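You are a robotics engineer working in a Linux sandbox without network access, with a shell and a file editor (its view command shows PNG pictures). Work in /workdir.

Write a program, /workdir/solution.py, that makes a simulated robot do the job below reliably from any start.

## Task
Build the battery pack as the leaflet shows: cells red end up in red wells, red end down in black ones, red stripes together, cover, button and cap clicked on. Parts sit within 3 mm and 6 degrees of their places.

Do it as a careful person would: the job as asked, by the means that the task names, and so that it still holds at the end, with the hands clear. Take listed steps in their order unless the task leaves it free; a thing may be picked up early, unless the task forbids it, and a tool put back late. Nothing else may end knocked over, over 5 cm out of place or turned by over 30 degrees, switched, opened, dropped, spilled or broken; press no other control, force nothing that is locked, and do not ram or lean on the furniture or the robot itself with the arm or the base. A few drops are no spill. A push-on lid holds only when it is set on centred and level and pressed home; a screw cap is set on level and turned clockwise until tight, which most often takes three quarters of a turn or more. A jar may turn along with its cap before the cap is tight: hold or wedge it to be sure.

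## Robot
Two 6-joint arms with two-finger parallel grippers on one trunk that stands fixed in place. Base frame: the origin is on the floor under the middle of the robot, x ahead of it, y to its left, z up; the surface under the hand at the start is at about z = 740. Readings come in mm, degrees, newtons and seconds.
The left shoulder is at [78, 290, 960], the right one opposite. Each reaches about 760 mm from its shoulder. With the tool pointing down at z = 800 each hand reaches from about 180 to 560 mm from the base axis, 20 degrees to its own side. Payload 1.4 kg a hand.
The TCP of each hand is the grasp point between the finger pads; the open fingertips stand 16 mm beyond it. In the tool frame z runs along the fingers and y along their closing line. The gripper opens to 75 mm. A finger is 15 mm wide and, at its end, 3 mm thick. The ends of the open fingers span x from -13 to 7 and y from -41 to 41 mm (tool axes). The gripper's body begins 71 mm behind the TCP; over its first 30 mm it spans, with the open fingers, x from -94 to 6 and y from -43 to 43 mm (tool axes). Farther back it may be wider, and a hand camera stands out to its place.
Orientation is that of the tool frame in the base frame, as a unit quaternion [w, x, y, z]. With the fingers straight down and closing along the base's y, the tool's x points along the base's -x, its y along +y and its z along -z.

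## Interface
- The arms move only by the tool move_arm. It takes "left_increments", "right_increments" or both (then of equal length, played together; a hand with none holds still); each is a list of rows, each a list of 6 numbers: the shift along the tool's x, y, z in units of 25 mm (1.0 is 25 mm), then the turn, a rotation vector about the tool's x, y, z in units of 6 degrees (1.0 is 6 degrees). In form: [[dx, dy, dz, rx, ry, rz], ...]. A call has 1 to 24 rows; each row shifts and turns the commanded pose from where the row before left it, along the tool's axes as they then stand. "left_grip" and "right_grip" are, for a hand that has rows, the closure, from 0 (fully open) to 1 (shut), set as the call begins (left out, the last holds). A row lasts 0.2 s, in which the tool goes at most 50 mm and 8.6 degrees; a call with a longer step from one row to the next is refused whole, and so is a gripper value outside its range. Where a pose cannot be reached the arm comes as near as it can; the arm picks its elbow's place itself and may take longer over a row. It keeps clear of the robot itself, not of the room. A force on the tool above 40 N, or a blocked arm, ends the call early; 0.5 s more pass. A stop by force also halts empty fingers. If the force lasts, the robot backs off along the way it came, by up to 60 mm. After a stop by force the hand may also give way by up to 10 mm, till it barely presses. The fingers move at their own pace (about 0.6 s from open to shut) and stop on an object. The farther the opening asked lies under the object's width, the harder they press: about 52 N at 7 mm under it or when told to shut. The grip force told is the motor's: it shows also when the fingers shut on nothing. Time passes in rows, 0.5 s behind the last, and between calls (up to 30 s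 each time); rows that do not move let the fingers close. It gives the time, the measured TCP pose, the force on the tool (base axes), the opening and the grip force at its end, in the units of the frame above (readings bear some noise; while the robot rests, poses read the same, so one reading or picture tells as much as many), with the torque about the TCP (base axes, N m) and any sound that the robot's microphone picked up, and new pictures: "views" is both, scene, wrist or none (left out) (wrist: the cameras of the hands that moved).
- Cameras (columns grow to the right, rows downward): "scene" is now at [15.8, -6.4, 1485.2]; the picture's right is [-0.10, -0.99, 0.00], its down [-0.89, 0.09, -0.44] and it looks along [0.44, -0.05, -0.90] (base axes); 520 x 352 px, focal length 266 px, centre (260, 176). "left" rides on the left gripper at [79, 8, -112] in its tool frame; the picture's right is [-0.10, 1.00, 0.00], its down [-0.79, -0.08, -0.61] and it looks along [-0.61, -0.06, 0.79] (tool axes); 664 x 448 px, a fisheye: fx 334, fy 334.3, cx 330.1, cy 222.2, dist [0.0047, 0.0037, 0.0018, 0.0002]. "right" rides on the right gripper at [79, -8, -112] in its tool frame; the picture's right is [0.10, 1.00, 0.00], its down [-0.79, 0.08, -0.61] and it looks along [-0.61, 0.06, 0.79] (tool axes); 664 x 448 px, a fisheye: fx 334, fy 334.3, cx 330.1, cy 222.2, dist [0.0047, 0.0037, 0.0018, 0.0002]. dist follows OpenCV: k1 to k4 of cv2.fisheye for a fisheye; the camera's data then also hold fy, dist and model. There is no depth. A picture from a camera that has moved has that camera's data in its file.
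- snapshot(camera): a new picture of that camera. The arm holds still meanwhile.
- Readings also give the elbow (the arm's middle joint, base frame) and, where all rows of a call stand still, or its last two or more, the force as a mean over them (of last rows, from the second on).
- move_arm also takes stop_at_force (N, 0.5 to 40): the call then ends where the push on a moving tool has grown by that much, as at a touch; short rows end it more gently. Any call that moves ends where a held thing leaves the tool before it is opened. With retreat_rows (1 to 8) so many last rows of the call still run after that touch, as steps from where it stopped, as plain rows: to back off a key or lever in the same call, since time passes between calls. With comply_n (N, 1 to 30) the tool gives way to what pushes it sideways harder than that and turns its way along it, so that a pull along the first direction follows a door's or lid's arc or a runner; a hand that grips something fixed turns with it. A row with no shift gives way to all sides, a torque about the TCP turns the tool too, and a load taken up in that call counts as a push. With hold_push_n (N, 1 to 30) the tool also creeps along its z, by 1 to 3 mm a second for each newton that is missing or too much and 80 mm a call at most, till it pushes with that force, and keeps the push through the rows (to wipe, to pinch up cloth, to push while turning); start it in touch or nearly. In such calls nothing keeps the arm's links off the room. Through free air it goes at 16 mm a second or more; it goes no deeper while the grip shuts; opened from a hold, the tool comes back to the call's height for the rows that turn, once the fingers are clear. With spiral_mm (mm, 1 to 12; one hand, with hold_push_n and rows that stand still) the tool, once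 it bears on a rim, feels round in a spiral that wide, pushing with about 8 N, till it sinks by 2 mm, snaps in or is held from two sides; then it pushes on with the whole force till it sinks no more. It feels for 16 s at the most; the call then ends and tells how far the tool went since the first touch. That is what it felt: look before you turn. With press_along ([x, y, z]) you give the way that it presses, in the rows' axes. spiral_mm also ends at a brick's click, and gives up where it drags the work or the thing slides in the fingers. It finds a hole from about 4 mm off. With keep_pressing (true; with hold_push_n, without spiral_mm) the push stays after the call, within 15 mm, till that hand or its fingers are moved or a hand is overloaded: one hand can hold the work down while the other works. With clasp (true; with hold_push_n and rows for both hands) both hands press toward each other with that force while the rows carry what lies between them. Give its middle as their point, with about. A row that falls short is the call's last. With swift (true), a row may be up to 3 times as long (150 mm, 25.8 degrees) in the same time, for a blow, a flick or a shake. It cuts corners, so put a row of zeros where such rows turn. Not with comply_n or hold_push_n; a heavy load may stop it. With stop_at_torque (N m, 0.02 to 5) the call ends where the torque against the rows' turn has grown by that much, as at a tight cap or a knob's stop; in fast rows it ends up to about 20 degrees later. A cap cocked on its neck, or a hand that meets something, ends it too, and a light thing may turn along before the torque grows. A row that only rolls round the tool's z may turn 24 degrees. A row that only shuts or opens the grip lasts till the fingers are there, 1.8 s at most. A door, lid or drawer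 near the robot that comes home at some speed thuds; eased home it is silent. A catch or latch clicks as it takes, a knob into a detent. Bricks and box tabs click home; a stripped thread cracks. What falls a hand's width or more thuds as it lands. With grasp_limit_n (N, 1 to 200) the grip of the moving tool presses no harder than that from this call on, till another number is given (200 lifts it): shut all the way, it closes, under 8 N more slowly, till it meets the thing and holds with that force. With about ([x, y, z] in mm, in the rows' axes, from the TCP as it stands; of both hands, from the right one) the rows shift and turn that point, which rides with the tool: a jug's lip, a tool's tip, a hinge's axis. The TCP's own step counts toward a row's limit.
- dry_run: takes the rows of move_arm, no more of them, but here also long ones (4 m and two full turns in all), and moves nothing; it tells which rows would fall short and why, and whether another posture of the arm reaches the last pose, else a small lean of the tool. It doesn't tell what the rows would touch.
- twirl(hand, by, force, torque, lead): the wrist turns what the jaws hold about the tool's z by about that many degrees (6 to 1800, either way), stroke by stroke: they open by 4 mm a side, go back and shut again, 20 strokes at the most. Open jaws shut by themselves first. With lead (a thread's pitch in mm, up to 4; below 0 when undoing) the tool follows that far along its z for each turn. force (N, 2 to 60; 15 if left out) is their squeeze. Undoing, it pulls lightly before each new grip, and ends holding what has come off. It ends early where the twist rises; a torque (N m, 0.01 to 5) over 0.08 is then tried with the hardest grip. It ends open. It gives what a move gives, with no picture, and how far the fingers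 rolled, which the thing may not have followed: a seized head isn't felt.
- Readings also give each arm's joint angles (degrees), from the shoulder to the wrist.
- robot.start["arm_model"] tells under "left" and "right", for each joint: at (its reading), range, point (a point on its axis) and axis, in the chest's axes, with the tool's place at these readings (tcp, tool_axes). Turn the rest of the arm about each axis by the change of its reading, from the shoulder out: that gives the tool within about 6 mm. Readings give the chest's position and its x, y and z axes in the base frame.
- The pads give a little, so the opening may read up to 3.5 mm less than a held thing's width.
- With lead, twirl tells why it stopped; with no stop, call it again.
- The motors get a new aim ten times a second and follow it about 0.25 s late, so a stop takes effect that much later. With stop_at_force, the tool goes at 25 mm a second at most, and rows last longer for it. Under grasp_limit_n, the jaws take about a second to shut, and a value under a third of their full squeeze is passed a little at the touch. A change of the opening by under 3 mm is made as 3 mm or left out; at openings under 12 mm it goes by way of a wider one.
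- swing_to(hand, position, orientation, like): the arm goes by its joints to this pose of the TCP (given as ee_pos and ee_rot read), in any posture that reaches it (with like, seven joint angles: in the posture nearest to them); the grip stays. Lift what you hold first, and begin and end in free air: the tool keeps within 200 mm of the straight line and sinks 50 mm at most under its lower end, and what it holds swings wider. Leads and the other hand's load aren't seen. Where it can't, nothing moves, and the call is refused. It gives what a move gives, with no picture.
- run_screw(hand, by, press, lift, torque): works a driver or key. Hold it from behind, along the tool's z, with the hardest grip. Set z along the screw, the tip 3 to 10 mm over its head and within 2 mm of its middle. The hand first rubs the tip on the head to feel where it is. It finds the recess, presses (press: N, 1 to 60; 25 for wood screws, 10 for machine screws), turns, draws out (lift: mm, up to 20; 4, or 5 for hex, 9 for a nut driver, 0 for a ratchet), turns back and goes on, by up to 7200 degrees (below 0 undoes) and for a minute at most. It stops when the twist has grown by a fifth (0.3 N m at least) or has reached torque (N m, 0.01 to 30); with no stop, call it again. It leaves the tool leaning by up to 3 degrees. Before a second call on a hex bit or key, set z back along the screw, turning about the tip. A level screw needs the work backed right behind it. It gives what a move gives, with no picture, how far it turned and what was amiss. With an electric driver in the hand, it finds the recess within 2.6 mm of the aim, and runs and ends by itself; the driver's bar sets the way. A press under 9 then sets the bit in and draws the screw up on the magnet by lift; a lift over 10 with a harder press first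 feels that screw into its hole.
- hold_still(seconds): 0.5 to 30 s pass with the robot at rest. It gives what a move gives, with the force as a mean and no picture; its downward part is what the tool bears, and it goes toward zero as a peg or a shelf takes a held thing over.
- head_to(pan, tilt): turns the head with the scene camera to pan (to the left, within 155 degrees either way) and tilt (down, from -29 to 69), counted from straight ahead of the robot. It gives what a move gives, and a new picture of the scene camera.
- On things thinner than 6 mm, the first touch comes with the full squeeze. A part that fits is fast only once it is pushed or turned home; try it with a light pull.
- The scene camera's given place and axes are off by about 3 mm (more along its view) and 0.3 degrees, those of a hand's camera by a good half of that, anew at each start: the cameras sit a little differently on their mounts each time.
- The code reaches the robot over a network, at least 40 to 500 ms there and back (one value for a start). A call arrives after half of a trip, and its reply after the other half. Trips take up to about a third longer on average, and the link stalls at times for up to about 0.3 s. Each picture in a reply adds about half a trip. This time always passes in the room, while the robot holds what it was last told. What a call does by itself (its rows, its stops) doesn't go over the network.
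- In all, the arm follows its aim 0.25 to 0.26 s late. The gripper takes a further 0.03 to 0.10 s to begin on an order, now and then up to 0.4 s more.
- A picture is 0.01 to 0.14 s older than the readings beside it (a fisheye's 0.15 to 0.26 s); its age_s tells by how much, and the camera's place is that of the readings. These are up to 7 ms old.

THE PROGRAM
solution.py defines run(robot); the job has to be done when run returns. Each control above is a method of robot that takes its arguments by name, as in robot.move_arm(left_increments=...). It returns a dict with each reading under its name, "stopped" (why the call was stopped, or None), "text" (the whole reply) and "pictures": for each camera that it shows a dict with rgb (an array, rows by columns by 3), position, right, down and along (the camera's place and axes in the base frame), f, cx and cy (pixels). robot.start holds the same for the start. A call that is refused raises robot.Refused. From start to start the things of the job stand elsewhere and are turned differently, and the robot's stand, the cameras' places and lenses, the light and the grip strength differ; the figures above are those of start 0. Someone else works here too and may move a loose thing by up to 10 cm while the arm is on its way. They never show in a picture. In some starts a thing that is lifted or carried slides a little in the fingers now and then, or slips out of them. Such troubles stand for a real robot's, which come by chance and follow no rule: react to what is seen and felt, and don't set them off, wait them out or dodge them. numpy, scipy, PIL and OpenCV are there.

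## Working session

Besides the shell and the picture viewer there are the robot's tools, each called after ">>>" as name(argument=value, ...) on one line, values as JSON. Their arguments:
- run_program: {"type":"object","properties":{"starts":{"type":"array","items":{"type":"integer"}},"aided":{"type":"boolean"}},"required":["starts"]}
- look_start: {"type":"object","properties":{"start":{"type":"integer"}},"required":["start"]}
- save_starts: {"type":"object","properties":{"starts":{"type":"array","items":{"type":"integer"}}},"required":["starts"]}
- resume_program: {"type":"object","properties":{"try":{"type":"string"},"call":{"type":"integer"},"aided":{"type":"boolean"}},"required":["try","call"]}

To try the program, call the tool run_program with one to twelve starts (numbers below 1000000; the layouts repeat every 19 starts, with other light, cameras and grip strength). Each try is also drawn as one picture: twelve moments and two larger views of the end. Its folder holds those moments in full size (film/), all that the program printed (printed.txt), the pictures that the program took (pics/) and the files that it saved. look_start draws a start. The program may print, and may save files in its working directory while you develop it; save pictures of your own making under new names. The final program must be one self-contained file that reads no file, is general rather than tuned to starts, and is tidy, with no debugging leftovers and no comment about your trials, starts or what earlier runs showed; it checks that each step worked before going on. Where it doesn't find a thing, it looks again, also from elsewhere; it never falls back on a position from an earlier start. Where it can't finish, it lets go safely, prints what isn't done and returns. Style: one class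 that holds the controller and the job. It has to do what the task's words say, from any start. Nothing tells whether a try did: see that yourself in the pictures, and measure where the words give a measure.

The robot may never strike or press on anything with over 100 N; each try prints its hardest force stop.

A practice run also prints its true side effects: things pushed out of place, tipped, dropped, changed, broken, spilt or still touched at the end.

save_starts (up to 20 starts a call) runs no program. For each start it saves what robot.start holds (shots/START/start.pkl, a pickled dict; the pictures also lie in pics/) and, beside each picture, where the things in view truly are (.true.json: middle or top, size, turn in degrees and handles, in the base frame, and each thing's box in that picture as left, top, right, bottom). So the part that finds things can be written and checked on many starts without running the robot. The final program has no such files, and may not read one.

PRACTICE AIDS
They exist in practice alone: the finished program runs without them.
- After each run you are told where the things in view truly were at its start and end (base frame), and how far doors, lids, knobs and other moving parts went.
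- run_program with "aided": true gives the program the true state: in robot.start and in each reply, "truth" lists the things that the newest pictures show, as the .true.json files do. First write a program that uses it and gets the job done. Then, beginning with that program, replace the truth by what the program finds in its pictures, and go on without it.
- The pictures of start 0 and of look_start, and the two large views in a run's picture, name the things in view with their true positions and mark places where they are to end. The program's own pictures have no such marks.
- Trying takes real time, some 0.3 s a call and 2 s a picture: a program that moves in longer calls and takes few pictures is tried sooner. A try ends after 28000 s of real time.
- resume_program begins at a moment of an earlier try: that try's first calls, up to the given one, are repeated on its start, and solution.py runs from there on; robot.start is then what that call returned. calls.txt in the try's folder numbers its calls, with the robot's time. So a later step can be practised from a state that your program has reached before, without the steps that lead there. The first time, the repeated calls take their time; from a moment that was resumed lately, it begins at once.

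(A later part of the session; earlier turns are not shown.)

>>> run_program(starts=[114,115,117,119,120,122,124,125,127,128,129,131])

```text
start 114: the program ran to its end; ended at 786 s after 281 calls; force stops 0; side effects: none; picture: runs/031_start114/film.png
truly, at the start (base frame, mm): cell cradle middle [415.0, 82.0, 764.0], turned -69.0 degrees; lithium cell middle [243.0, 83.0, 784.0], turned -112.0 degrees; lithium cell middle [338.0, 84.0, 784.0], turned -90.0 degrees; lithium cell middle [284.0, 134.0, 784.0], turned -90.0 degrees; lithium cell middle [338.0, 134.0, 784.0], turned -90.0 degrees; lithium cell middle [284.0, 184.0, 784.0], turned -90.0 degrees; lithium cell middle [338.0, 184.0, 784.0], turned -90.0 degrees; lithium cell middle [284.0, 234.0, 784.0], turned -90.0 degrees; lithium cell middle [392.0, 232.0, 784.0], turned 177.0 degrees; lithium cell middle [279.0, 322.0, 784.0], turned -103.0 degrees; lithium cell middle [338.0, 284.0, 784.0], turned -90.0 degrees; contact carrier middle [368.0, -423.0, 767.0], turned 94.0 degrees; narrow bus bar middle [454.0, -124.0, 759.0], turned -172.0 degrees; wide bus bar middle [529.0, -396.0, 747.0], turned -144.0 degrees; wide bus bar middle [359.0, -297.0, 759.0], turned -54.0 degrees; circuit board middle [271.0, -221.0, 770.0], turned -90.0 degrees
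truly, at the end (base frame, mm): cell cradle middle [386.0, -56.0, 767.0], turned -90.0 degrees; lithium cell middle [397.0, -99.0, 789.0], turned -139.0 degrees; lithium cell middle [397.0, -78.0, 789.0], turned -61.0 degrees; lithium cell middle [397.0, -35.0, 789.0], turned -68.0 degrees; lithium cell middle [398.0, -13.0, 789.0], turned -150.0 degrees; lithium cell middle [375.0, -99.0, 789.0], turned -137.0 degrees; lithium cell middle [376.0, -56.0, 789.0], turned -124.0 degrees; lithium cell middle [376.0, -34.0, 789.0], turned -111.0 degrees; lithium cell middle [398.0, -56.0, 789.0], turned 98.0 degrees; lithium cell middle [376.0, -13.0, 789.0], turned -130.0 degrees; lithium cell middle [375.0, -77.0, 789.0], turned -130.0 degrees; contact carrier middle [386.0, -56.0, 828.0], turned -90.0 degrees; narrow bus bar middle [387.0, -13.0, 831.0], turned -91.0 degrees; wide bus bar middle [386.0, -89.0, 831.0], turned 89.0 degrees; circuit board middle [387.0, -57.0, 847.0], turned -90.0 degrees; pack cover middle [386.0, -56.0, 811.0], turned -90.0 degrees
END with 19

start 115: the program ran to its end; ended at 929 s after 307 calls; force stops 0; side effects: none; picture: runs/031_start115/film.png
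truly, at the start (base frame, mm): cell cradle middle [189.0, 378.0, 759.0], turned 90.0 degrees; lithium cell middle [188.0, 138.0, 772.0], turned -107.0 degrees; lithium cell middle [338.0, 184.0, 784.0], turned -90.0 degrees; lithium cell middle [284.0, 234.0, 784.0], turned -90.0 degrees; lithium cell middle [338.0, 234.0, 784.0], turned -90.0 degrees; lithium cell middle [284.0, 284.0, 784.0], turned -90.0 degrees; lithium cell middle [418.0, 289.0, 784.0], turned 145.0 degrees; lithium cell middle [284.0, 334.0, 784.0], turned -90.0 degrees; lithium cell middle [338.0, 334.0, 784.0], turned -90.0 degrees; lithium cell middle [284.0, 429.0, 784.0], turned -138.0 degrees; lithium cell middle [338.0, 384.0, 784.0], turned -90.0 degrees; contact carrier middle [466.0, -209.0, 767.0], turned 18.0 degrees; narrow bus bar middle [344.0, -338.0, 759.0], turned -168.0 degrees; wide bus bar middle [331.0, -273.0, 759.0], turned -1.0 degrees; wide bus bar middle [338.0, -185.0, 759.0], turned 31.0 degrees; circuit board middle [271.0, -121.0, 770.0], turned -90.0 degrees
truly, at the end (base frame, mm): cell cradle middle [386.0, 45.0, 767.0], turned -90.0 degrees; lithium cell middle [376.0, 2.0, 789.0], turned -79.0 degrees; lithium cell middle [376.0, 24.0, 789.0], turned -150.0 degrees; contact carrier middle [386.0, 45.0, 828.0], turned -90.0 degrees; narrow bus bar middle [385.0, 88.0, 831.0], turned -90.0 degrees; wide bus bar middle [385.0, 13.0, 831.0], turned 90.0 degrees; wide bus bar middle [387.0, 57.0, 831.0], turned 90.0 degrees; circuit board middle [386.0, 45.0, 847.0], turned -90.0 degrees; pack cover middle [386.0, 45.0, 811.0], turned -90.0 degrees; latch button middle [386.0, 3.0, 857.0], turned 90.0 degrees; terminal cap middle [386.0, 56.0, 855.0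], turned 90.0 degrees; teal t-shirt middle [514.0, -502.0, 784.0], its own corners (two of the hem, then the upper outer ends) [[522.0, -596.0, 743.0], [495.0, -491.0, 742.0], [642.0, -583.0, 752.0], [454.0, -571.0, 741.0]], the middle of its top edge [545.0, -392.0, 744.0], 12% lying open; battery parts board middle [356.0, 44.0, 755.0], turned -90.0 degrees
END with 19

start 117: the program ran to its end; ended at 768 s after 276 calls; force stops 0; side effects: none; picture: runs/031_start117/film.png
truly, at the start (base frame, mm): cell cradle middle [509.0, 109.0, 764.0], turned -17.0 degrees; lithium cell middle [334.0, 134.0, 784.0], turned -90.0 degrees; lithium cell middle [388.0, 134.0, 784.0], turned -90.0 degrees; lithium cell middle [334.0, 184.0, 784.0], turned -90.0 degrees; lithium cell middle [449.0, 202.0, 784.0], turned 136.0 degrees; lithium cell middle [334.0, 234.0, 784.0], turned -90.0 degrees; lithium cell middle [388.0, 234.0, 784.0], turned -90.0 degrees; lithium cell middle [334.0, 284.0, 784.0], turned -90.0 degrees; lithium cell middle [388.0, 284.0, 784.0], turned -90.0 degrees; lithium cell middle [329.0, 362.0, 784.0], turned 84.0 degrees; lithium cell middle [388.0, 334.0, 784.0], turned -90.0 degrees; contact carrier middle [515.0, -218.0, 767.0], turned -13.0 degrees; narrow bus bar middle [480.0, -137.0, 759.0], turned 127.0 degrees; wide bus bar middle [313.0, -331.0, 759.0], turned -74.0 degrees; wide bus bar middle [479.0, -396.0, 759.0], turned 20.0 degrees; circuit board middle [321.0, -171.0, 770.0], turned -90.0 degrees
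truly, at the end (base frame, mm): cell cradle middle [436.0, -5.0, 767.0], turned -90.0 degrees; lithium cell middle [446.0, -48.0, 789.0], turned -105.0 degrees; lithium cell middle [425.0, 16.0, 789.0], turned -113.0 degrees; lithium cell middle [446.0, 16.0, 789.0], turned -154.0 degrees; lithium cell middle [446.0, -6.0, 789.0], turned 56.0 degrees; lithium cell middle [425.0, -48.0, 789.0], turned -77.0 degrees; lithium cell middle [425.0, 38.0, 789.0], turned -116.0 degrees; lithium cell middle [446.0, -27.0, 789.0], turned -162.0 degrees; lithium cell middle [425.0, -5.0, 789.0], turned -125.0 degrees; lithium cell middle [446.0, 38.0, 789.0], turned -20.0 degrees; lithium cell middle [425.0, -27.0, 789.0], turned -134.0 degrees; contact carrier middle [435.0, -5.0, 828.0], turned -90.0 degrees; narrow bus bar middle [435.0, 38.0, 831.0], turned 90.0 degrees; wide bus bar middle [436.0, 5.0, 831.0], turned 90.0 degrees; wide bus bar middle [435.0, -38.0, 831.0], turned 91.0 degrees; circuit board middle [436.0, -5.0, 847.0], turned -90.0 degrees
END with 19

start 119: the program ran to its end; ended at 1727 s after 517 calls; force stops 0; side effects: none; picture: runs/031_start119/film.png
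truly, at the start (base frame, mm): cell cradle middle [552.0, 181.0, 764.0], turned 119.0 degrees; lithium cell middle [384.0, 184.0, 784.0], turned -90.0 degrees; lithium cell middle [438.0, 184.0, 784.0], turned -90.0 degrees; lithium cell middle [384.0, 234.0, 784.0], turned -90.0 degrees; lithium cell middle [470.0, 231.0, 784.0], turned -98.0 degrees; lithium cell middle [335.0, 274.0, 784.0], turned 59.0 degrees; lithium cell middle [438.0, 284.0, 784.0], turned -90.0 degrees; lithium cell middle [384.0, 334.0, 784.0], turned -90.0 degrees; lithium cell middle [438.0, 334.0, 784.0], turned -90.0 degrees; lithium cell middle [360.0, 432.0, 784.0], turned 14.0 degrees; lithium cell middle [438.0, 384.0, 784.0], turned -90.0 degrees; contact carrier middle [486.0, -125.0, 767.0], turned 23.0 degrees; narrow bus bar middle [337.0, -352.0, 759.0], turned -115.0 degrees; wide bus bar middle [333.0, -236.0, 759.0], turned -88.0 degrees; wide bus bar middle [331.0, -294.0, 759.0], turned -52.0 degrees; circuit board middle [371.0, -121.0, 770.0], turned -90.0 degrees
truly, at the end (base frame, mm): circuit board middle [486.0, 44.0, 847.0], turned -90.0 degrees; pack cover middle [486.0, 44.0, 811.0], turned -90.0 degrees; latch button middle [486.0, 2.0, 857.0], turned -90.0 degrees; terminal cap middle [485.0, 55.0, 855.0], turned 1.0 degrees
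END with 19

start 120: the program ran to its end; ended at 908 s after 289 calls; force stops 0; side effects: none; picture: runs/031_start120/film.png
truly, at the start (base frame, mm): cell cradle middle [508.0, 279.0, 764.0], turned -80.0 degrees; lithium cell middle [289.0, 197.0, 772.0], turned 110.0 degrees; lithium cell middle [438.0, 234.0, 784.0], turned -90.0 degrees; lithium cell middle [384.0, 284.0, 784.0], turned -90.0 degrees; lithium cell middle [438.0, 284.0, 784.0], turned -90.0 degrees; lithium cell middle [314.0, 316.0, 784.0], turned -94.0 degrees; lithium cell middle [438.0, 334.0, 784.0], turned -90.0 degrees; lithium cell middle [384.0, 384.0, 784.0], turned -90.0 degrees; lithium cell middle [489.0, 387.0, 784.0], turned -7.0 degrees; lithium cell middle [353.0, 506.0, 772.0], turned 48.0 degrees; lithium cell middle [438.0, 434.0, 784.0], turned -90.0 degrees; contact carrier middle [563.0, -95.0, 767.0], turned -169.0 degrees; narrow bus bar middle [493.0, -8.0, 759.0], turned 125.0 degrees; wide bus bar middle [483.0, -313.0, 756.0], turned -175.0 degrees; wide bus bar middle [467.0, -208.0, 759.0], turned -90.0 degrees; circuit board middle [371.0, -71.0, 770.0], turned -90.0 degrees
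truly, at the end (base frame, mm): pack cover middle [486.0, 94.0, 811.0], turned -90.0 degrees; latch button middle [485.0, 52.0, 857.0], turned 89.0 degrees; terminal cap middle [486.0, 105.0, 855.0], turned 0.0 degrees; battery parts board middle [456.0, 94.0, 755.0], turned -90.0 degrees
END with 19

start 122: the program ran to its end; ended at 789 s after 282 calls; force stops 0; side effects: none; picture: runs/031_start122/film.png
truly, at the start (base frame, mm): cell cradle middle [444.0, 280.0, 764.0], turned -60.0 degrees; lithium cell middle [284.0, 184.0, 784.0], turned -90.0 degrees; lithium cell middle [338.0, 184.0, 784.0], turned -90.0 degrees; lithium cell middle [284.0, 234.0, 784.0], turned -90.0 degrees; lithium cell middle [338.0, 234.0, 784.0], turned -90.0 degrees; lithium cell middle [284.0, 284.0, 784.0], turned -90.0 degrees; lithium cell middle [338.0, 284.0, 784.0], turned -90.0 degrees; lithium cell middle [284.0, 334.0, 784.0], turned -90.0 degrees; lithium cell middle [338.0, 334.0, 784.0], turned -90.0 degrees; lithium cell middle [287.0, 483.0, 772.0], turned -123.0 degrees; lithium cell middle [338.0, 384.0, 784.0], turned -90.0 degrees; contact carrier middle [271.0, -389.0, 761.0], turned -9.0 degrees; narrow bus bar middle [438.0, -140.0, 759.0], turned -150.0 degrees; wide bus bar middle [347.0, -258.0, 759.0], turned 102.0 degrees; wide bus bar middle [256.0, -275.0, 759.0], turned -149.0 degrees; circuit board middle [271.0, -121.0, 770.0], turned -90.0 degrees
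truly, at the end (base frame, mm): cell cradle middle [386.0, 45.0, 767.0], turned -90.0 degrees; lithium cell middle [375.0, 88.0, 789.0], turned -102.0 degrees; lithium cell middle [375.0, 24.0, 789.0], turned -124.0 degrees; lithium cell middle [375.0, 66.0, 789.0], turned -102.0 degrees; lithium cell middle [375.0, 45.0, 789.0], turned -130.0 degrees; lithium cell middle [397.0, 2.0, 789.0], turned -137.0 degrees; lithium cell middle [375.0, 2.0, 789.0], turned -102.0 degrees; contact carrier middle [385.0, 45.0, 828.0], turned -90.0 degrees; narrow bus bar middle [385.0, 86.0, 831.0], turned -90.0 degrees; wide bus bar middle [385.0, 55.0, 831.0], turned -90.0 degrees; wide bus bar middle [385.0, 12.0, 831.0], turned -89.0 degrees; circuit board middle [385.0, 44.0, 847.0], turned -90.0 degrees; pack cover middle [386.0, 44.0, 811.0], turned -90.0 degrees; latch button middle [385.0, 2.0, 857.0], turned 90.0 degrees; terminal cap middle [386.0, 55.0, 855.0], turned 0.0 degrees; teal t-shirt middle [514.0, -502.0, 784.0], its own corners (two of the hem, then the upper outer ends) [[522.0, -596.0, 743.0], [495.0, -491.0, 742.0], [642.0, -583.0, 752.0], [454.0, -571.0, 741.0]], the middle of its top edge [545.0, -392.0, 744.0], 12% lying open
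END with 19

start 124: the program ran to its end; ended at 1143 s after 345 calls; force stops 0; side effects: none; picture: runs/031_start124/film.png
truly, at the start (base frame, mm): cell cradle middle [450.0, 338.0, 764.0], turned -15.0 degrees; lithium cell middle [246.0, 221.0, 784.0], turned 151.0 degrees; lithium cell middle [338.0, 234.0, 784.0], turned -90.0 degrees; lithium cell middle [284.0, 284.0, 784.0], turned -90.0 degrees; lithium cell middle [338.0, 284.0, 784.0], turned -90.0 degrees; lithium cell middle [284.0, 334.0, 784.0], turned -90.0 degrees; lithium cell middle [338.0, 334.0, 784.0], turned -90.0 degrees; lithium cell middle [284.0, 384.0, 784.0], turned -90.0 degrees; lithium cell middle [338.0, 384.0, 784.0], turned -90.0 degrees; lithium cell middle [250.0, 466.0, 784.0], turned -95.0 degrees; lithium cell middle [338.0, 434.0, 784.0], turned -90.0 degrees; contact carrier middle [530.0, -202.0, 761.0], turned -102.0 degrees; narrow bus bar middle [362.0, -245.0, 759.0], turned -89.0 degrees; wide bus bar middle [300.0, -242.0, 759.0], turned 95.0 degrees; wide bus bar middle [509.0, -34.0, 755.0], turned -177.0 degrees; circuit board middle [271.0, -71.0, 770.0], turned -90.0 degrees
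truly, at the end (base frame, mm): cell cradle middle [386.0, 95.0, 767.0], turned -90.0 degrees; lithium cell middle [375.0, 138.0, 789.0], turned 147.0 degrees; lithium cell middle [397.0, 116.0, 789.0], turned -168.0 degrees; lithium cell middle [397.0, 73.0, 789.0], turned 176.0 degrees; lithium cell middle [397.0, 52.0, 789.0], turned -123.0 degrees; lithium cell middle [397.0, 95.0, 789.0], turned 170.0 degrees; lithium cell middle [397.0, 138.0, 789.0], turned 170.0 degrees; lithium cell middle [375.0, 116.0, 789.0], turned -146.0 degrees; lithium cell middle [375.0, 52.0, 789.0], turned -117.0 degrees; lithium cell middle [375.0, 95.0, 789.0], turned 175.0 degrees; lithium cell middle [375.0, 73.0, 789.0], turned -168.0 degrees; contact carrier middle [409.0, -76.0, 767.0], turned -141.0 degrees; narrow bus bar middle [351.0, -179.0, 759.0], turned -93.0 degrees; wide bus bar middle [300.0, -242.0, 759.0], turned 95.0 degrees; wide bus bar middle [437.0, -53.0, 773.0], turned -142.0 degrees; circuit board middle [271.0, -71.0, 770.0], turned -90.0 degrees
Stopped: the narrow bus bar could not be put in its place. Not in place: narrow bus bar, wide bus bar, wide bus bar, circuit board, cover, button, cap
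END with 12

start 125: the program ran to its end; ended at 869 s after 321 calls; force stops 0; side effects: none; picture: runs/031_start125/film.png
truly, at the start (base frame, mm): cell cradle middle [508.0, 112.0, 764.0], turned -89.0 degrees; lithium cell middle [257.0, 44.0, 749.0], turned 87.0 degrees; lithium cell middle [438.0, 84.0, 784.0], turned -90.0 degrees; lithium cell middle [384.0, 134.0, 784.0], turned -90.0 degrees; lithium cell middle [438.0, 134.0, 784.0], turned -90.0 degrees; lithium cell middle [384.0, 184.0, 784.0], turned -90.0 degrees; lithium cell middle [438.0, 184.0, 784.0], turned -90.0 degrees; lithium cell middle [384.0, 234.0, 784.0], turned -90.0 degrees; lithium cell middle [496.0, 248.0, 784.0], turned -132.0 degrees; lithium cell middle [412.0, 329.0, 784.0], turned 100.0 degrees; lithium cell middle [438.0, 284.0, 784.0], turned -90.0 degrees; contact carrier middle [580.0, -155.0, 767.0], turned -113.0 degrees; narrow bus bar middle [441.0, -250.0, 759.0], turned 15.0 degrees; wide bus bar middle [357.0, -459.0, 758.0], turned 147.0 degrees; wide bus bar middle [475.0, -157.0, 759.0], turned 78.0 degrees; circuit board middle [371.0, -221.0, 770.0], turned -90.0 degrees
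truly, at the end (base frame, mm): cell cradle middle [487.0, -56.0, 767.0], turned -90.0 degrees; lithium cell middle [476.0, -13.0, 789.0], turned -98.0 degrees; lithium cell middle [497.0, -77.0, 789.0], turned -66.0 degrees; lithium cell middle [498.0, -34.0, 789.0], turned -62.0 degrees; lithium cell middle [497.0, -99.0, 789.0], turned -108.0 degrees; lithium cell middle [476.0, -99.0, 789.0], turned -136.0 degrees; lithium cell middle [498.0, -13.0, 789.0], turned -169.0 degrees; lithium cell middle [476.0, -77.0, 789.0], turned -128.0 degrees; lithium cell middle [476.0, -56.0, 789.0], turned -169.0 degrees; lithium cell middle [498.0, -56.0, 789.0], turned 16.0 degrees; lithium cell middle [476.0, -34.0, 789.0], turned -130.0 degrees; narrow bus bar middle [488.0, -13.0, 831.0], turned 90.0 degrees; wide bus bar middle [488.0, -44.0, 831.0], turned -90.0 degrees; wide bus bar middle [488.0, -87.0, 831.0], turned 90.0 degrees; circuit board middle [487.0, -56.0, 847.0], turned -90.0 degrees; pack cover middle [486.0, -56.0, 811.0], turned -90.0 degrees
END with 19

start 127: the program ran to its end; ended at 852 s after 302 calls; force stops 0; side effects: none; picture: runs/031_start127/film.png
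truly, at the start (base frame, mm): cell cradle middle [276.0, 100.0, 764.0], turned 52.0 degrees; lithium cell middle [334.0, 184.0, 784.0], turned -90.0 degrees; lithium cell middle [388.0, 184.0, 784.0], turned -90.0 degrees; lithium cell middle [334.0, 234.0, 784.0], turned -90.0 degrees; lithium cell middle [451.0, 228.0, 784.0], turned -19.0 degrees; lithium cell middle [334.0, 284.0, 784.0], turned -90.0 degrees; lithium cell middle [388.0, 284.0, 784.0], turned -90.0 degrees; lithium cell middle [334.0, 334.0, 784.0], turned -90.0 degrees; lithium cell middle [478.0, 340.0, 784.0], turned -172.0 degrees; lithium cell middle [358.0, 458.0, 772.0], turned -15.0 degrees; lithium cell middle [388.0, 384.0, 784.0], turned -90.0 degrees; contact carrier middle [501.0, -134.0, 767.0], turned -179.0 degrees; narrow bus bar middle [425.0, -84.0, 759.0], turned -74.0 degrees; wide bus bar middle [305.0, -280.0, 759.0], turned 132.0 degrees; wide bus bar middle [416.0, -347.0, 759.0], turned -144.0 degrees; circuit board middle [321.0, -121.0, 770.0], turned -90.0 degrees
truly, at the end (base frame, mm): pack cover middle [436.0, 44.0, 811.0], turned -90.0 degrees; latch button middle [436.0, 2.0, 857.0], turned -90.0 degrees; terminal cap middle [436.0, 55.0, 855.0], turned 90.0 degrees; battery parts board middle [406.0, 44.0, 755.0], turned -90.0 degrees; teal t-shirt middle [564.0, -502.0, 784.0], its own corners (two of the hem, then the upper outer ends) [[572.0, -596.0, 743.0], [545.0, -491.0, 742.0], [692.0, -582.0, 752.0], [504.0, -571.0, 741.0]], the middle of its top edge [595.0, -392.0, 744.0], 12% lying open
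END with 19

start 128: the program ran to its end; ended at 1105 s after 377 calls; force stops 0; side effects: none; picture: runs/031_start128/film.png
truly, at the start (base frame, mm): cell cradle middle [629.0, 252.0, 764.0], turned -104.0 degrees; lithium cell middle [334.0, 237.0, 772.0], turned -11.0 degrees; lithium cell middle [488.0, 284.0, 784.0], turned -90.0 degrees; lithium cell middle [434.0, 334.0, 784.0], turned -90.0 degrees; lithium cell middle [488.0, 334.0, 784.0], turned -90.0 degrees; lithium cell middle [434.0, 384.0, 784.0], turned -90.0 degrees; lithium cell middle [537.0, 392.0, 784.0], turned 167.0 degrees; lithium cell middle [434.0, 434.0, 784.0], turned -90.0 degrees; lithium cell middle [488.0, 434.0, 784.0], turned -90.0 degrees; lithium cell middle [376.0, 478.0, 784.0], turned 24.0 degrees; lithium cell middle [488.0, 484.0, 784.0], turned -90.0 degrees; contact carrier middle [601.0, -21.0, 767.0], turned -90.0 degrees; narrow bus bar middle [504.0, -26.0, 759.0], turned -19.0 degrees; wide bus bar middle [531.0, -210.0, 759.0], turned -16.0 degrees; wide bus bar middle [490.0, -84.0, 759.0], turned 153.0 degrees; circuit board middle [421.0, -21.0, 770.0], turned -90.0 degrees
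truly, at the end (base frame, mm): pack cover middle [536.0, 144.0, 811.0], turned -90.0 degrees; latch button middle [537.0, 102.0, 857.0], turned -89.0 degrees; terminal cap middle [536.0, 155.0, 855.0], turned -180.0 degrees; battery parts board middle [506.0, 144.0, 755.0], turned -90.0 degrees
END with 19

start 129: the program ran to its end; ended at 792 s after 285 calls; force stops 0; side effects: none; picture: runs/031_start129/film.png
truly, at the start (base frame, mm): cell cradle middle [480.0, 259.0, 764.0], turned 168.0 degrees; lithium cell middle [296.0, 238.0, 784.0], turned 125.0 degrees; lithium cell middle [388.0, 234.0, 784.0], turned -90.0 degrees; lithium cell middle [334.0, 284.0, 784.0], turned -90.0 degrees; lithium cell middle [388.0, 284.0, 784.0], turned -90.0 degrees; lithium cell middle [334.0, 334.0, 784.0], turned -90.0 degrees; lithium cell middle [438.0, 343.0, 784.0], turned 89.0 degrees; lithium cell middle [334.0, 384.0, 784.0], turned -90.0 degrees; lithium cell middle [511.0, 375.0, 784.0], turned -163.0 degrees; lithium cell middle [285.0, 512.0, 772.0], turned -122.0 degrees; lithium cell middle [388.0, 434.0, 784.0], turned -90.0 degrees; contact carrier middle [467.0, -19.0, 767.0], turned 171.0 degrees; narrow bus bar middle [422.0, -228.0, 759.0], turned 49.0 degrees; wide bus bar middle [522.0, -141.0, 759.0], turned 100.0 degrees; wide bus bar middle [421.0, -283.0, 759.0], turned 104.0 degrees; circuit board middle [321.0, -71.0, 770.0], turned -90.0 degrees
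truly, at the end (base frame, mm): circuit board middle [435.0, 96.0, 847.0], turned -90.0 degrees; pack cover middle [436.0, 95.0, 811.0], turned -90.0 degrees; latch button middle [436.0, 53.0, 857.0], turned -91.0 degrees; terminal cap middle [436.0, 106.0, 855.0], turned 90.0 degrees; battery parts board middle [406.0, 94.0, 755.0], turned -90.0 degrees; teal t-shirt middle [564.0, -452.0, 784.0], its own corners (two of the hem, then the upper outer ends) [[572.0, -546.0, 743.0], [545.0, -441.0, 742.0], [692.0, -532.0, 752.0], [504.0, -521.0, 741.0]], the middle of its top edge [595.0, -342.0, 744.0], 12% lying open; pack bottom shell middle [436.0, 95.0, 759.0], turned -90.0 degrees
END with 19

start 131: the program ran to its end; ended at 740 s after 280 calls; force stops 0; side effects: none; picture: runs/031_start131/film.png
truly, at the start (base frame, mm): cell cradle middle [490.0, 204.0, 764.0], turned -93.0 degrees; lithium cell middle [334.0, 84.0, 784.0], turned -90.0 degrees; lithium cell middle [388.0, 84.0, 784.0], turned -90.0 degrees; lithium cell middle [334.0, 134.0, 784.0], turned -90.0 degrees; lithium cell middle [388.0, 134.0, 784.0], turned -90.0 degrees; lithium cell middle [301.0, 171.0, 784.0], turned -83.0 degrees; lithium cell middle [388.0, 184.0, 784.0], turned -90.0 degrees; lithium cell middle [334.0, 234.0, 784.0], turned -90.0 degrees; lithium cell middle [388.0, 234.0, 784.0], turned -90.0 degrees; lithium cell middle [296.0, 288.0, 784.0], turned -77.0 degrees; lithium cell middle [388.0, 284.0, 784.0], turned -90.0 degrees; contact carrier middle [539.0, -136.0, 767.0], turned -75.0 degrees; narrow bus bar middle [478.0, -255.0, 759.0], turned -155.0 degrees; wide bus bar middle [474.0, -313.0, 759.0], turned 29.0 degrees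; wide bus bar middle [356.0, -359.0, 759.0], turned -131.0 degrees; circuit board middle [321.0, -221.0, 770.0], turned -90.0 degrees
truly, at the end (base frame, mm): cell cradle middle [436.0, -55.0, 767.0], turned -90.0 degrees; lithium cell middle [447.0, -98.0, 789.0], turned -103.0 degrees; lithium cell middle [447.0, -76.0, 789.0], turned -49.0 degrees; lithium cell middle [447.0, -33.0, 789.0], turned -65.0 degrees; lithium cell middle [447.0, -12.0, 789.0], turned -158.0 degrees; lithium cell middle [426.0, -98.0, 789.0], turned -133.0 degrees; lithium cell middle [447.0, -55.0, 789.0], turned -168.0 degrees; lithium cell middle [426.0, -33.0, 789.0], turned -121.0 degrees; lithium cell middle [426.0, -55.0, 789.0], turned -133.0 degrees; lithium cell middle [426.0, -12.0, 789.0], turned -108.0 degrees; lithium cell middle [426.0, -76.0, 789.0], turned -128.0 degrees; contact carrier middle [436.0, -55.0, 828.0], turned -90.0 degrees; narrow bus bar middle [437.0, -13.0, 831.0], turned -90.0 degrees; wide bus bar middle [436.0, -44.0, 831.0], turned 90.0 degrees; wide bus bar middle [436.0, -87.0, 831.0], turned -89.0 degrees; circuit board middle [436.0, -55.0, 847.0], turned -90.0 degrees
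END with 19
```

```bash
cd /workdir; cat sb.sh lg.sh ex.sh; ./sb.sh 31
```

```text
#!/bin/bash
# sb.sh RUN : setbacks of every start, repeated lines folded
for d in runs/$(printf %03d $1)_start*; do echo "-- ${d#*start}"; grep -E "SETB|STOP|FAIL|Error|missing \['" $d/log.txt | cut -c1-110 | sed -E 's/^([0-9]+) [0-9]+s +/\1 /; s/SETBACK //; s/  */ /g; s/ cpu.*//; s/STOPPED move_arm stopped in //; s/; the commanded.*//' | awk '{k=$0; sub(/^[0-9]+ /,"",k); if(c[k]++<2) printf "%s; ",$0} END{print ""}'; done
#!/bin/bash
# lg.sh RUN START [from-seat] : main events
f=$(ls -d runs/$(printf %03d $1)_start$2)/log.txt
sed -n "/== seat ${3:-0} /,\$p" $f | grep -E "TAKE|DRAG|TOP|sits|PRESS|SLID|lower|push|press|SOUND|SETB|STOP|SET D|search|NOT|FAIL|END|Error|jaws 0" | cut -c1-170 | sed 's/  */ /g'
#!/bin/bash
# ex.sh RUN START FROM TO [exclude-regex]
awk -v a=$3 -v b=$4 '$1>=a && $1<=b' runs/$(printf %03d $1)_start$2/log.txt | grep -vE "${5:-^x}" | cut -c1-140 | sed -E 's/^([0-9]+) [0-9]+s +/\1 /; s/  */ /g; s/\[ /[/g'
-- 114
19 search: missing ['cap']; 265 no cap can be taken; 
-- 115
135 row 6 (left hand): the held thing left the tool; 136 the cell slipped out; 165 the cell does not sit in its place; 178 the contact carrier is not where it was; 254 row 4 (right hand): the held thing left the tool; 255 the cover slipped out; 
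-- 117

-- 119
19 search: missing ['wide bus bar']; 192 no wide bus bar can be taken; 222 the cap is not where it was; 225 the cap is not where it was; 322 the button is not where it was; 349 the button did not click; 360 the jaws missed the button; 377 search: missing ['button']; 377 no button can be taken; 386 the button is not where it was; 412 the button did not click; 423 the jaws missed the button; 
-- 120
236 the cover is not where it was; 
-- 122
252 the button is not where it was; 
-- 124
208 the narrow bus bar does not go in; 215 the narrow bus bar is not where it was; 226 the jaws missed the narrow bus bar; 250 the jaws missed the narrow bus bar; 297 search: missing ['narrow bus bar']; 297 no narrow bus bar can be taken; 319 the narrow bus bar is not where it was; 344 the narrow bus bar could not be put in its place; 
-- 125
185 the contact carrier does not sit in its place; 197 the contact carrier does not sit in its place; 
-- 127

-- 128
292 the button did not click; 314 the button is not where it was; 322 the button is not where it was; 
-- 129

-- 131
```

```bash
cd /workdir && grep -n "== seat" runs/031_start124/log.txt | tail -3; ./ex.sh 31 124 150 216
```

```text
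301:142 418s == seat 10 cell
329:154 448s == seat 11 contact carrier
357:167 484s == seat 12 narrow bus bar
150 glide miss [0.8 -0.1 -0.1] F [0 0 0]
150 look l 0.76/567 jump [-0.4 0.1 -0.1] held 0.57 [0.4 -0.5 -0.5 0.4 0.2 -0.1]
151 glide miss [0. -0.3 0.7] F [0 -1 1]
151 look l 0.76/572 jump [0.4 0.2 0. ] held 0.51 [0.7 -1. -0.8 0.8 0.3 -0.2]
151 lower True height 10.9 off [0.3 -0.1]
153 jaws 26.0 -> 25.7, 0 N
154 glide miss [-2. 0.9 0.8] F [0 0 0]
154 look l 0.76/759 jump [-0.8 -1.8 -0.1] 
154 refit CRADLE 0.80/195/0.96 [0.1 0.1 -0. 0. -0. -0. ] 
154 refit CELL 0.77/138/0.91 [-1.7 0.8 2.3 -1.8 1.1 -0. ] 
154 sits True [-1.7 0.7 2.3 -1.8 1.1 0. ] pack [nan 94. nan nan 77. 75. 85. 82. 91. 90. 89.]
154 == seat 11 contact carrier
154 TAKE contact carrier right grasp 9 w 47.6 skew 0 seats True cost 10.3 [296.5 142.7 -6.8]
156 look r 0.94/63 jump [-1.5 0.2 0.8] 
156 refit CARRIER 0.76/479/0.99 [-1.1 0.5 1.6 0.8 0.3 0.4] 
157 glide miss [-1.6 -0.5 -1.9] F [-1 0 0]
157 look r 0.93/21 jump [0.7 0.4 -0.6] 
157 refit CARRIER 0.76/499/0.99 [0.1 0.6 0.4 0.1 0.1 -0.1] 
158 glide miss [2.2 -0.3 2. ] F [0 0 1]
159 jaws 0.0 -> 46.8, 50 N
160 glide miss [-0.2 -0.8 -1.2] F [0 0 0]
160 look r 0.69/42 jump [0.2 -0.1 -0.5] held 0.73 [0.2 0. 1.7 0.1 -0.1 -0.2]
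160 INSERT 11
161 look r 0.73/287 jump [-0. 1.9 0.7] held 0.79 [0. 0. 1.5 0.1 -0. -0.4]
161 refit CRADLE 0.85/73/0.81 [-0.3 0.2 0. -0. -0. 0.1] 
162 glide miss [-0. 0.3 1.2] F [1 2 1]
162 look r 0.73/266 jump [-1.6 1.1 0.1] held 0.76 [-0. 0. 1.4 0.1 -0. -0.4]
162 refit CRADLE 0.87/72/0.81 [-0.2 0.2 0. -0. -0. -0. ] 
163 glide miss [-0.1 -0.4 0.9] F [1 2 4]
163 look r 0.39/526 jump [1.3 -1. -0.2] held 0.77 [-0.1 0. 1.4 0.1 -0. -0.4]
164 glide miss [-0.8 0.2 2.4] F [0 1 3]
164 look r 0.45/382 jump [-0. 0. 0.] held 0.77 [-0.1 0.1 1.4 0.1 -0. -0.4]
164 lower True height -0.6 off [-0.3 -0.8]
166 jaws 55.6 -> 55.8, 0 N
167 glide miss [-0.8 -2.2 -1.7] F [1 0 -1]
167 look r 0.48/564 jump [0. 0. -0.] 
167 refit CRADLE 0.63/75/0.79 [1.3 -1.2 -0.1 0. -0. -0.2] 
167 refit CARRIER 0.82/494/0.97 [0.9 -1.4 0.1 -0.1 -0.3 -0.4] 
167 sits True [-0.4 -0.2 0.1 -0.1 -0.3 -0.2] pack [nan 82. 99. nan nan nan nan 93. nan nan nan nan]
167 == seat 12 narrow bus bar
167 TAKE narrow bus bar right grasp 2 w 1.2 skew 0 seats True cost 13.0 [127.9 120.8 -2.4]
168 look r 0.80/411 jump [-0.9 -0.9 0.2] 
168 refit NARROW_BAR 0.63/97/nan [-1.1 -1. -0.6 -0.2 0.8 -8. ] 
169 glide miss [0.4 0.5 0.1] F [-1 -1 0]
169 look r 0.82/191 jump [-0.3 -0.4 -0. ] 
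169 refit NARROW_BAR 0.63/68/nan [-0.7 0. -0.3 0. 0. 2. ] 
170 glide miss [2.3 1.3 2.1] F [-2 -2 2]
171 glide miss [2.4 0.8 1.7] F [0 0 0]
172 jaws 0.0 -> 0.4, 51 N
173 glide miss [-1.5 -2. -3.2] F [1 0 0]
173 look r 0.75/175 jump [0.2 0.2 -0.7] held 0.78 [-4. 0.3 1.5 -0.2 -9.2 2.1] SLID
173 INSERT 12
174 look r 0.85/394 jump [2.6 -2.3 0.3] held 0.55 [-4.4 0.5 1.1 -0.2 -10.1 1. ]
174 refit CARRIER 0.82/346/0.84 [-0. 0. -0.1 -0.1 0. 0.2] 
175 glide miss [1.1 1.9 3.3] F [-2 -2 0]
175 look r 0.84/397 jump [-0.3 1. 0.9] held 0.71 [-7.9 -1.4 6. 3.2 -13.1 1. ] SLID
175 refit CARRIER 0.83/330/0.86 [-0. 0.1 -0.1 -0. -0. 0.5] 
176 glide miss [3.5 10. 10.2] F [2 2 3]
176 look r 0.79/387 jump [-3.3 1.3 0. ] held 0.56 [-8. -1.4 6.1 3.2 -13.3 1.1]
176 lower False height 7.8 off [-12.2 0.5]
177 push 4 N moved [-1.7 -0.4 -0.8 -0.4 1.2 0.1] F [-2 -1 2]
178 glide miss [0.2 7.3 -1.2] F [2 5 1]
179 glide miss [-0.1 5. 4.1] F [0 0 1]
179 look r 0.78/394 jump [-2.1 -0.9 -1.7] held 0.25 [-7.8 -1.3 6.1 3.3 -11.8 1. ]
179 refit CARRIER 0.83/345/0.86 [0. -0.1 0.1 -0.1 -0. -0.3] 
180 glide miss [4.8 1.9 12.4] F [2 1 5]
180 look r 0.60/445 jump [1.6 -1.9 0.9] held 0.77 [-2.9 0. 6.8 1.9 22. 4.4] SLID
180 lower False height 7.5 off [0.3 6. ]
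182 push 4 N moved [-1.1 -11.4 -8.2 32.5 -1.1 2.8] F [1 -1 3]
183 glide miss [4.2 -2.6 -1.2] F [-1 -2 -2]
184 glide miss [2.9 -2.5 2.2] F [0 -1 0]
184 look r 0.39/452 jump [1.9 1.5 1.2] held 0.84 [-1.9 0.1 6.7 1.7 25.3 4.6]
184 refit CARRIER 0.19/467/0.82 [-0. -0.2 -0.2 -0. 0. -0. ] NOT SHOWN
185 glide miss [6.4 4.9 12.3] F [0 -1 4]
185 look r 0.36/370 jump [0. 0. 0.] held 0.88 [-2.5 0.1 6.5 2.2 23.3 3.8]
185 lower False height 10.8 off [-5.2 7.9]
186 push 4 N moved [-9.1 -10.8 -6.3 -5.2 3.9 -0.7] F [-3 -2 1]
187 glide miss [-3.1 -4. -5.8] F [-1 1 -2]
188 glide miss [-0.8 -4.7 -4.1] F [-1 -3 0]
188 look r 0.60/303 jump [0.9 -3.5 -0.7] held 0.83 [-3. -0. 6.8 2.6 22.6 3.5]
188 refit CARRIER 0.62/318/0.95 [0. -0.1 -0. -0.2 0.1 0. ] 
189 glide miss [-0.4 -1.7 5.1] F [0 -3 4]
189 look r 0.54/262 jump [-0.8 3. 0.5] held 0.82 [-3.1 0.1 6.8 2.5 22.1 3.4]
189 lower False height 2.5 off [-2.4 -2. ]
190 push 4 N moved [-0.1 -1.2 -0.7 0.4 -0. 0.1] F [0 0 2]
191 glide miss [-2. -1.2 -5.6] F [2 2 -3]
192 glide miss [-1.5 -0.6 -0.6] F [0 -1 0]
192 look r 0.34/393 jump [0. 0. -0.] held 0.78 [-3.3 0.1 6.8 2.5 21.9 3.5]
192 refit CARRIER 0.22/445/0.63 [-0.4 1.1 -0.3 0. -0. 0.3] NOT SHOWN
193 glide miss [0.5 1.8 5.4] F [-1 -1 4]
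193 look r 0.43/292 jump [0. -0. -0.] held 0.80 [-3.2 0.1 6.8 2.2 22.2 3.8]
193 lower False height 2.6 off [-0.8 -0.1]
194 push 4 N moved [-2.4 -0.4 -0.2 -0.3 -0.1 0. ] F [1 1 4]
195 glide miss [-1. -1.7 -6.1] F [3 3 -3]
196 glide miss [-3.1 -2. -3.2] F [-2 -2 0]
196 look r 0.32/364 jump [-0. 0. 0.] held 0.86 [-3.2 -0.1 6.7 2.5 22.2 3.6]
196 refit CARRIER 0.15/400/0.53 [-0.2 -0.8 -0.2 -0.1 0. -0.3] NOT SHOWN
197 glide miss [-0.8 1.1 6.2] F [-2 -2 4]
197 look r 0.37/311 jump [0. 0. 0.] held 0.80 [-3.3 -0.2 6.7 2.4 21.6 3.7]
197 lower False height 3.4 off [-3.2 0.4]
198 push 4 N moved [-0.5 -0.6 -0.7 -1.2 0.4 0. ] F [-2 -1 3]
199 glide miss [-1.6 -0.4 -2.9] F [4 3 -2]
200 glide miss [-0.8 0.6 -1. ] F [0 0 0]
200 look r 0.31/421 jump [-0. 0. -0.] held 0.86 [-3.3 -0.1 6.7 2.6 21.8 3.6]
200 refit CARRIER 0.19/476/0.52 [0.1 -0.8 0.2 0. -0. 1.2] NOT SHOWN
201 glide miss [1.8 2.1 5.9] F [-1 0 2]
201 look r 0.35/315 jump [0. 0. 0.] held 0.87 [-1.8 -0.1 7.1 2.5 23.4 4. ]
201 lower False height 1.7 off [-1.8 -0.3]
202 push 4 N moved [-2.5 0.1 -1.5 1.1 0.1 0.2] F [0 0 3]
203 glide miss [1.5 2.1 4.1] F [0 -1 3]
203 look r 0.48/277 jump [-0. -0. 0.] held 0.78 [-2.6 0. 6.7 2.2 21.5 3.9]
203 lower False height 2.3 off [-2.2 -0.9]
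204 glide miss [0.1 1.2 -1.3] F [-1 0 -2]
205 glide miss [1. 2.5 3.4] F [0 -2 0]
205 look r 0.29/465 jump [0. 0. 0.] held 0.85 [-2.9 0. 6.7 2.3 21.5 3.7]
205 refit CARRIER 0.16/473/0.50 [0.2 0.1 0.4 0.1 -0. -0.1] NOT SHOWN
206 glide miss [0. 3.3 5.7] F [0 0 3]
206 look r 0.38/306 jump [0. 0. -0.] held 0.82 [-3.1 -0. 6.6 2.2 21.3 3.8]
206 lower False height 3.3 off [-1.5 1.2]
207 push 4 N moved [-1.7 -2.4 -0.8 -1. 1.1 0.1] F [0 0 3]
208 glide miss [-1.1 1.1 -3.4] F [0 0 -1]
208 SETBACK the narrow bus bar does not go in
208 SET DOWN [150.9 -8.1 0. ] [0. 0. 1.]
209 look r 0.68/447 jump [-0.6 -0.4 0.4] held 0.73 [-3.2 0.1 6.7 2.6 21.2 3.1]
210 glide miss [12.7 8.9 14.6] F [-1 0 3]
212 jaws 15.2 -> 15.2, 0 N
213 glide miss [1.9 0.2 0.4] F [0 0 0]
213 look r 0.70/458 jump [-0.2 0. 0.1] 
213 refit NARROW_BAR 0.79/131/0.02 [2.8 1.7 0. -3.2 5. 5.8] 
213 TAKE narrow bus bar left grasp 5 w 1.2 skew 0 seats True cost 6.7 [149.6 -5.8 0.1]
215 look l 0.50/407 jump [-0.1 0. -0.7] 
215 refit NARROW_BAR 0.36/144/1.00 [3.4 1. 0.5 -0.6 -0.6 -0.9] NOT SHOWN
215 SETBACK the narrow bus bar is not where it was
216 look l 0.39/559 jump [0. 0. 0.] 
```

```bash
cd /workdir && SC=2.2 W=480 H=400 C=4 Z=15 python rv.py 31_124 168 169 173 174 175 176 179 180 184 185 188 192
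```

```text
(no output)
```

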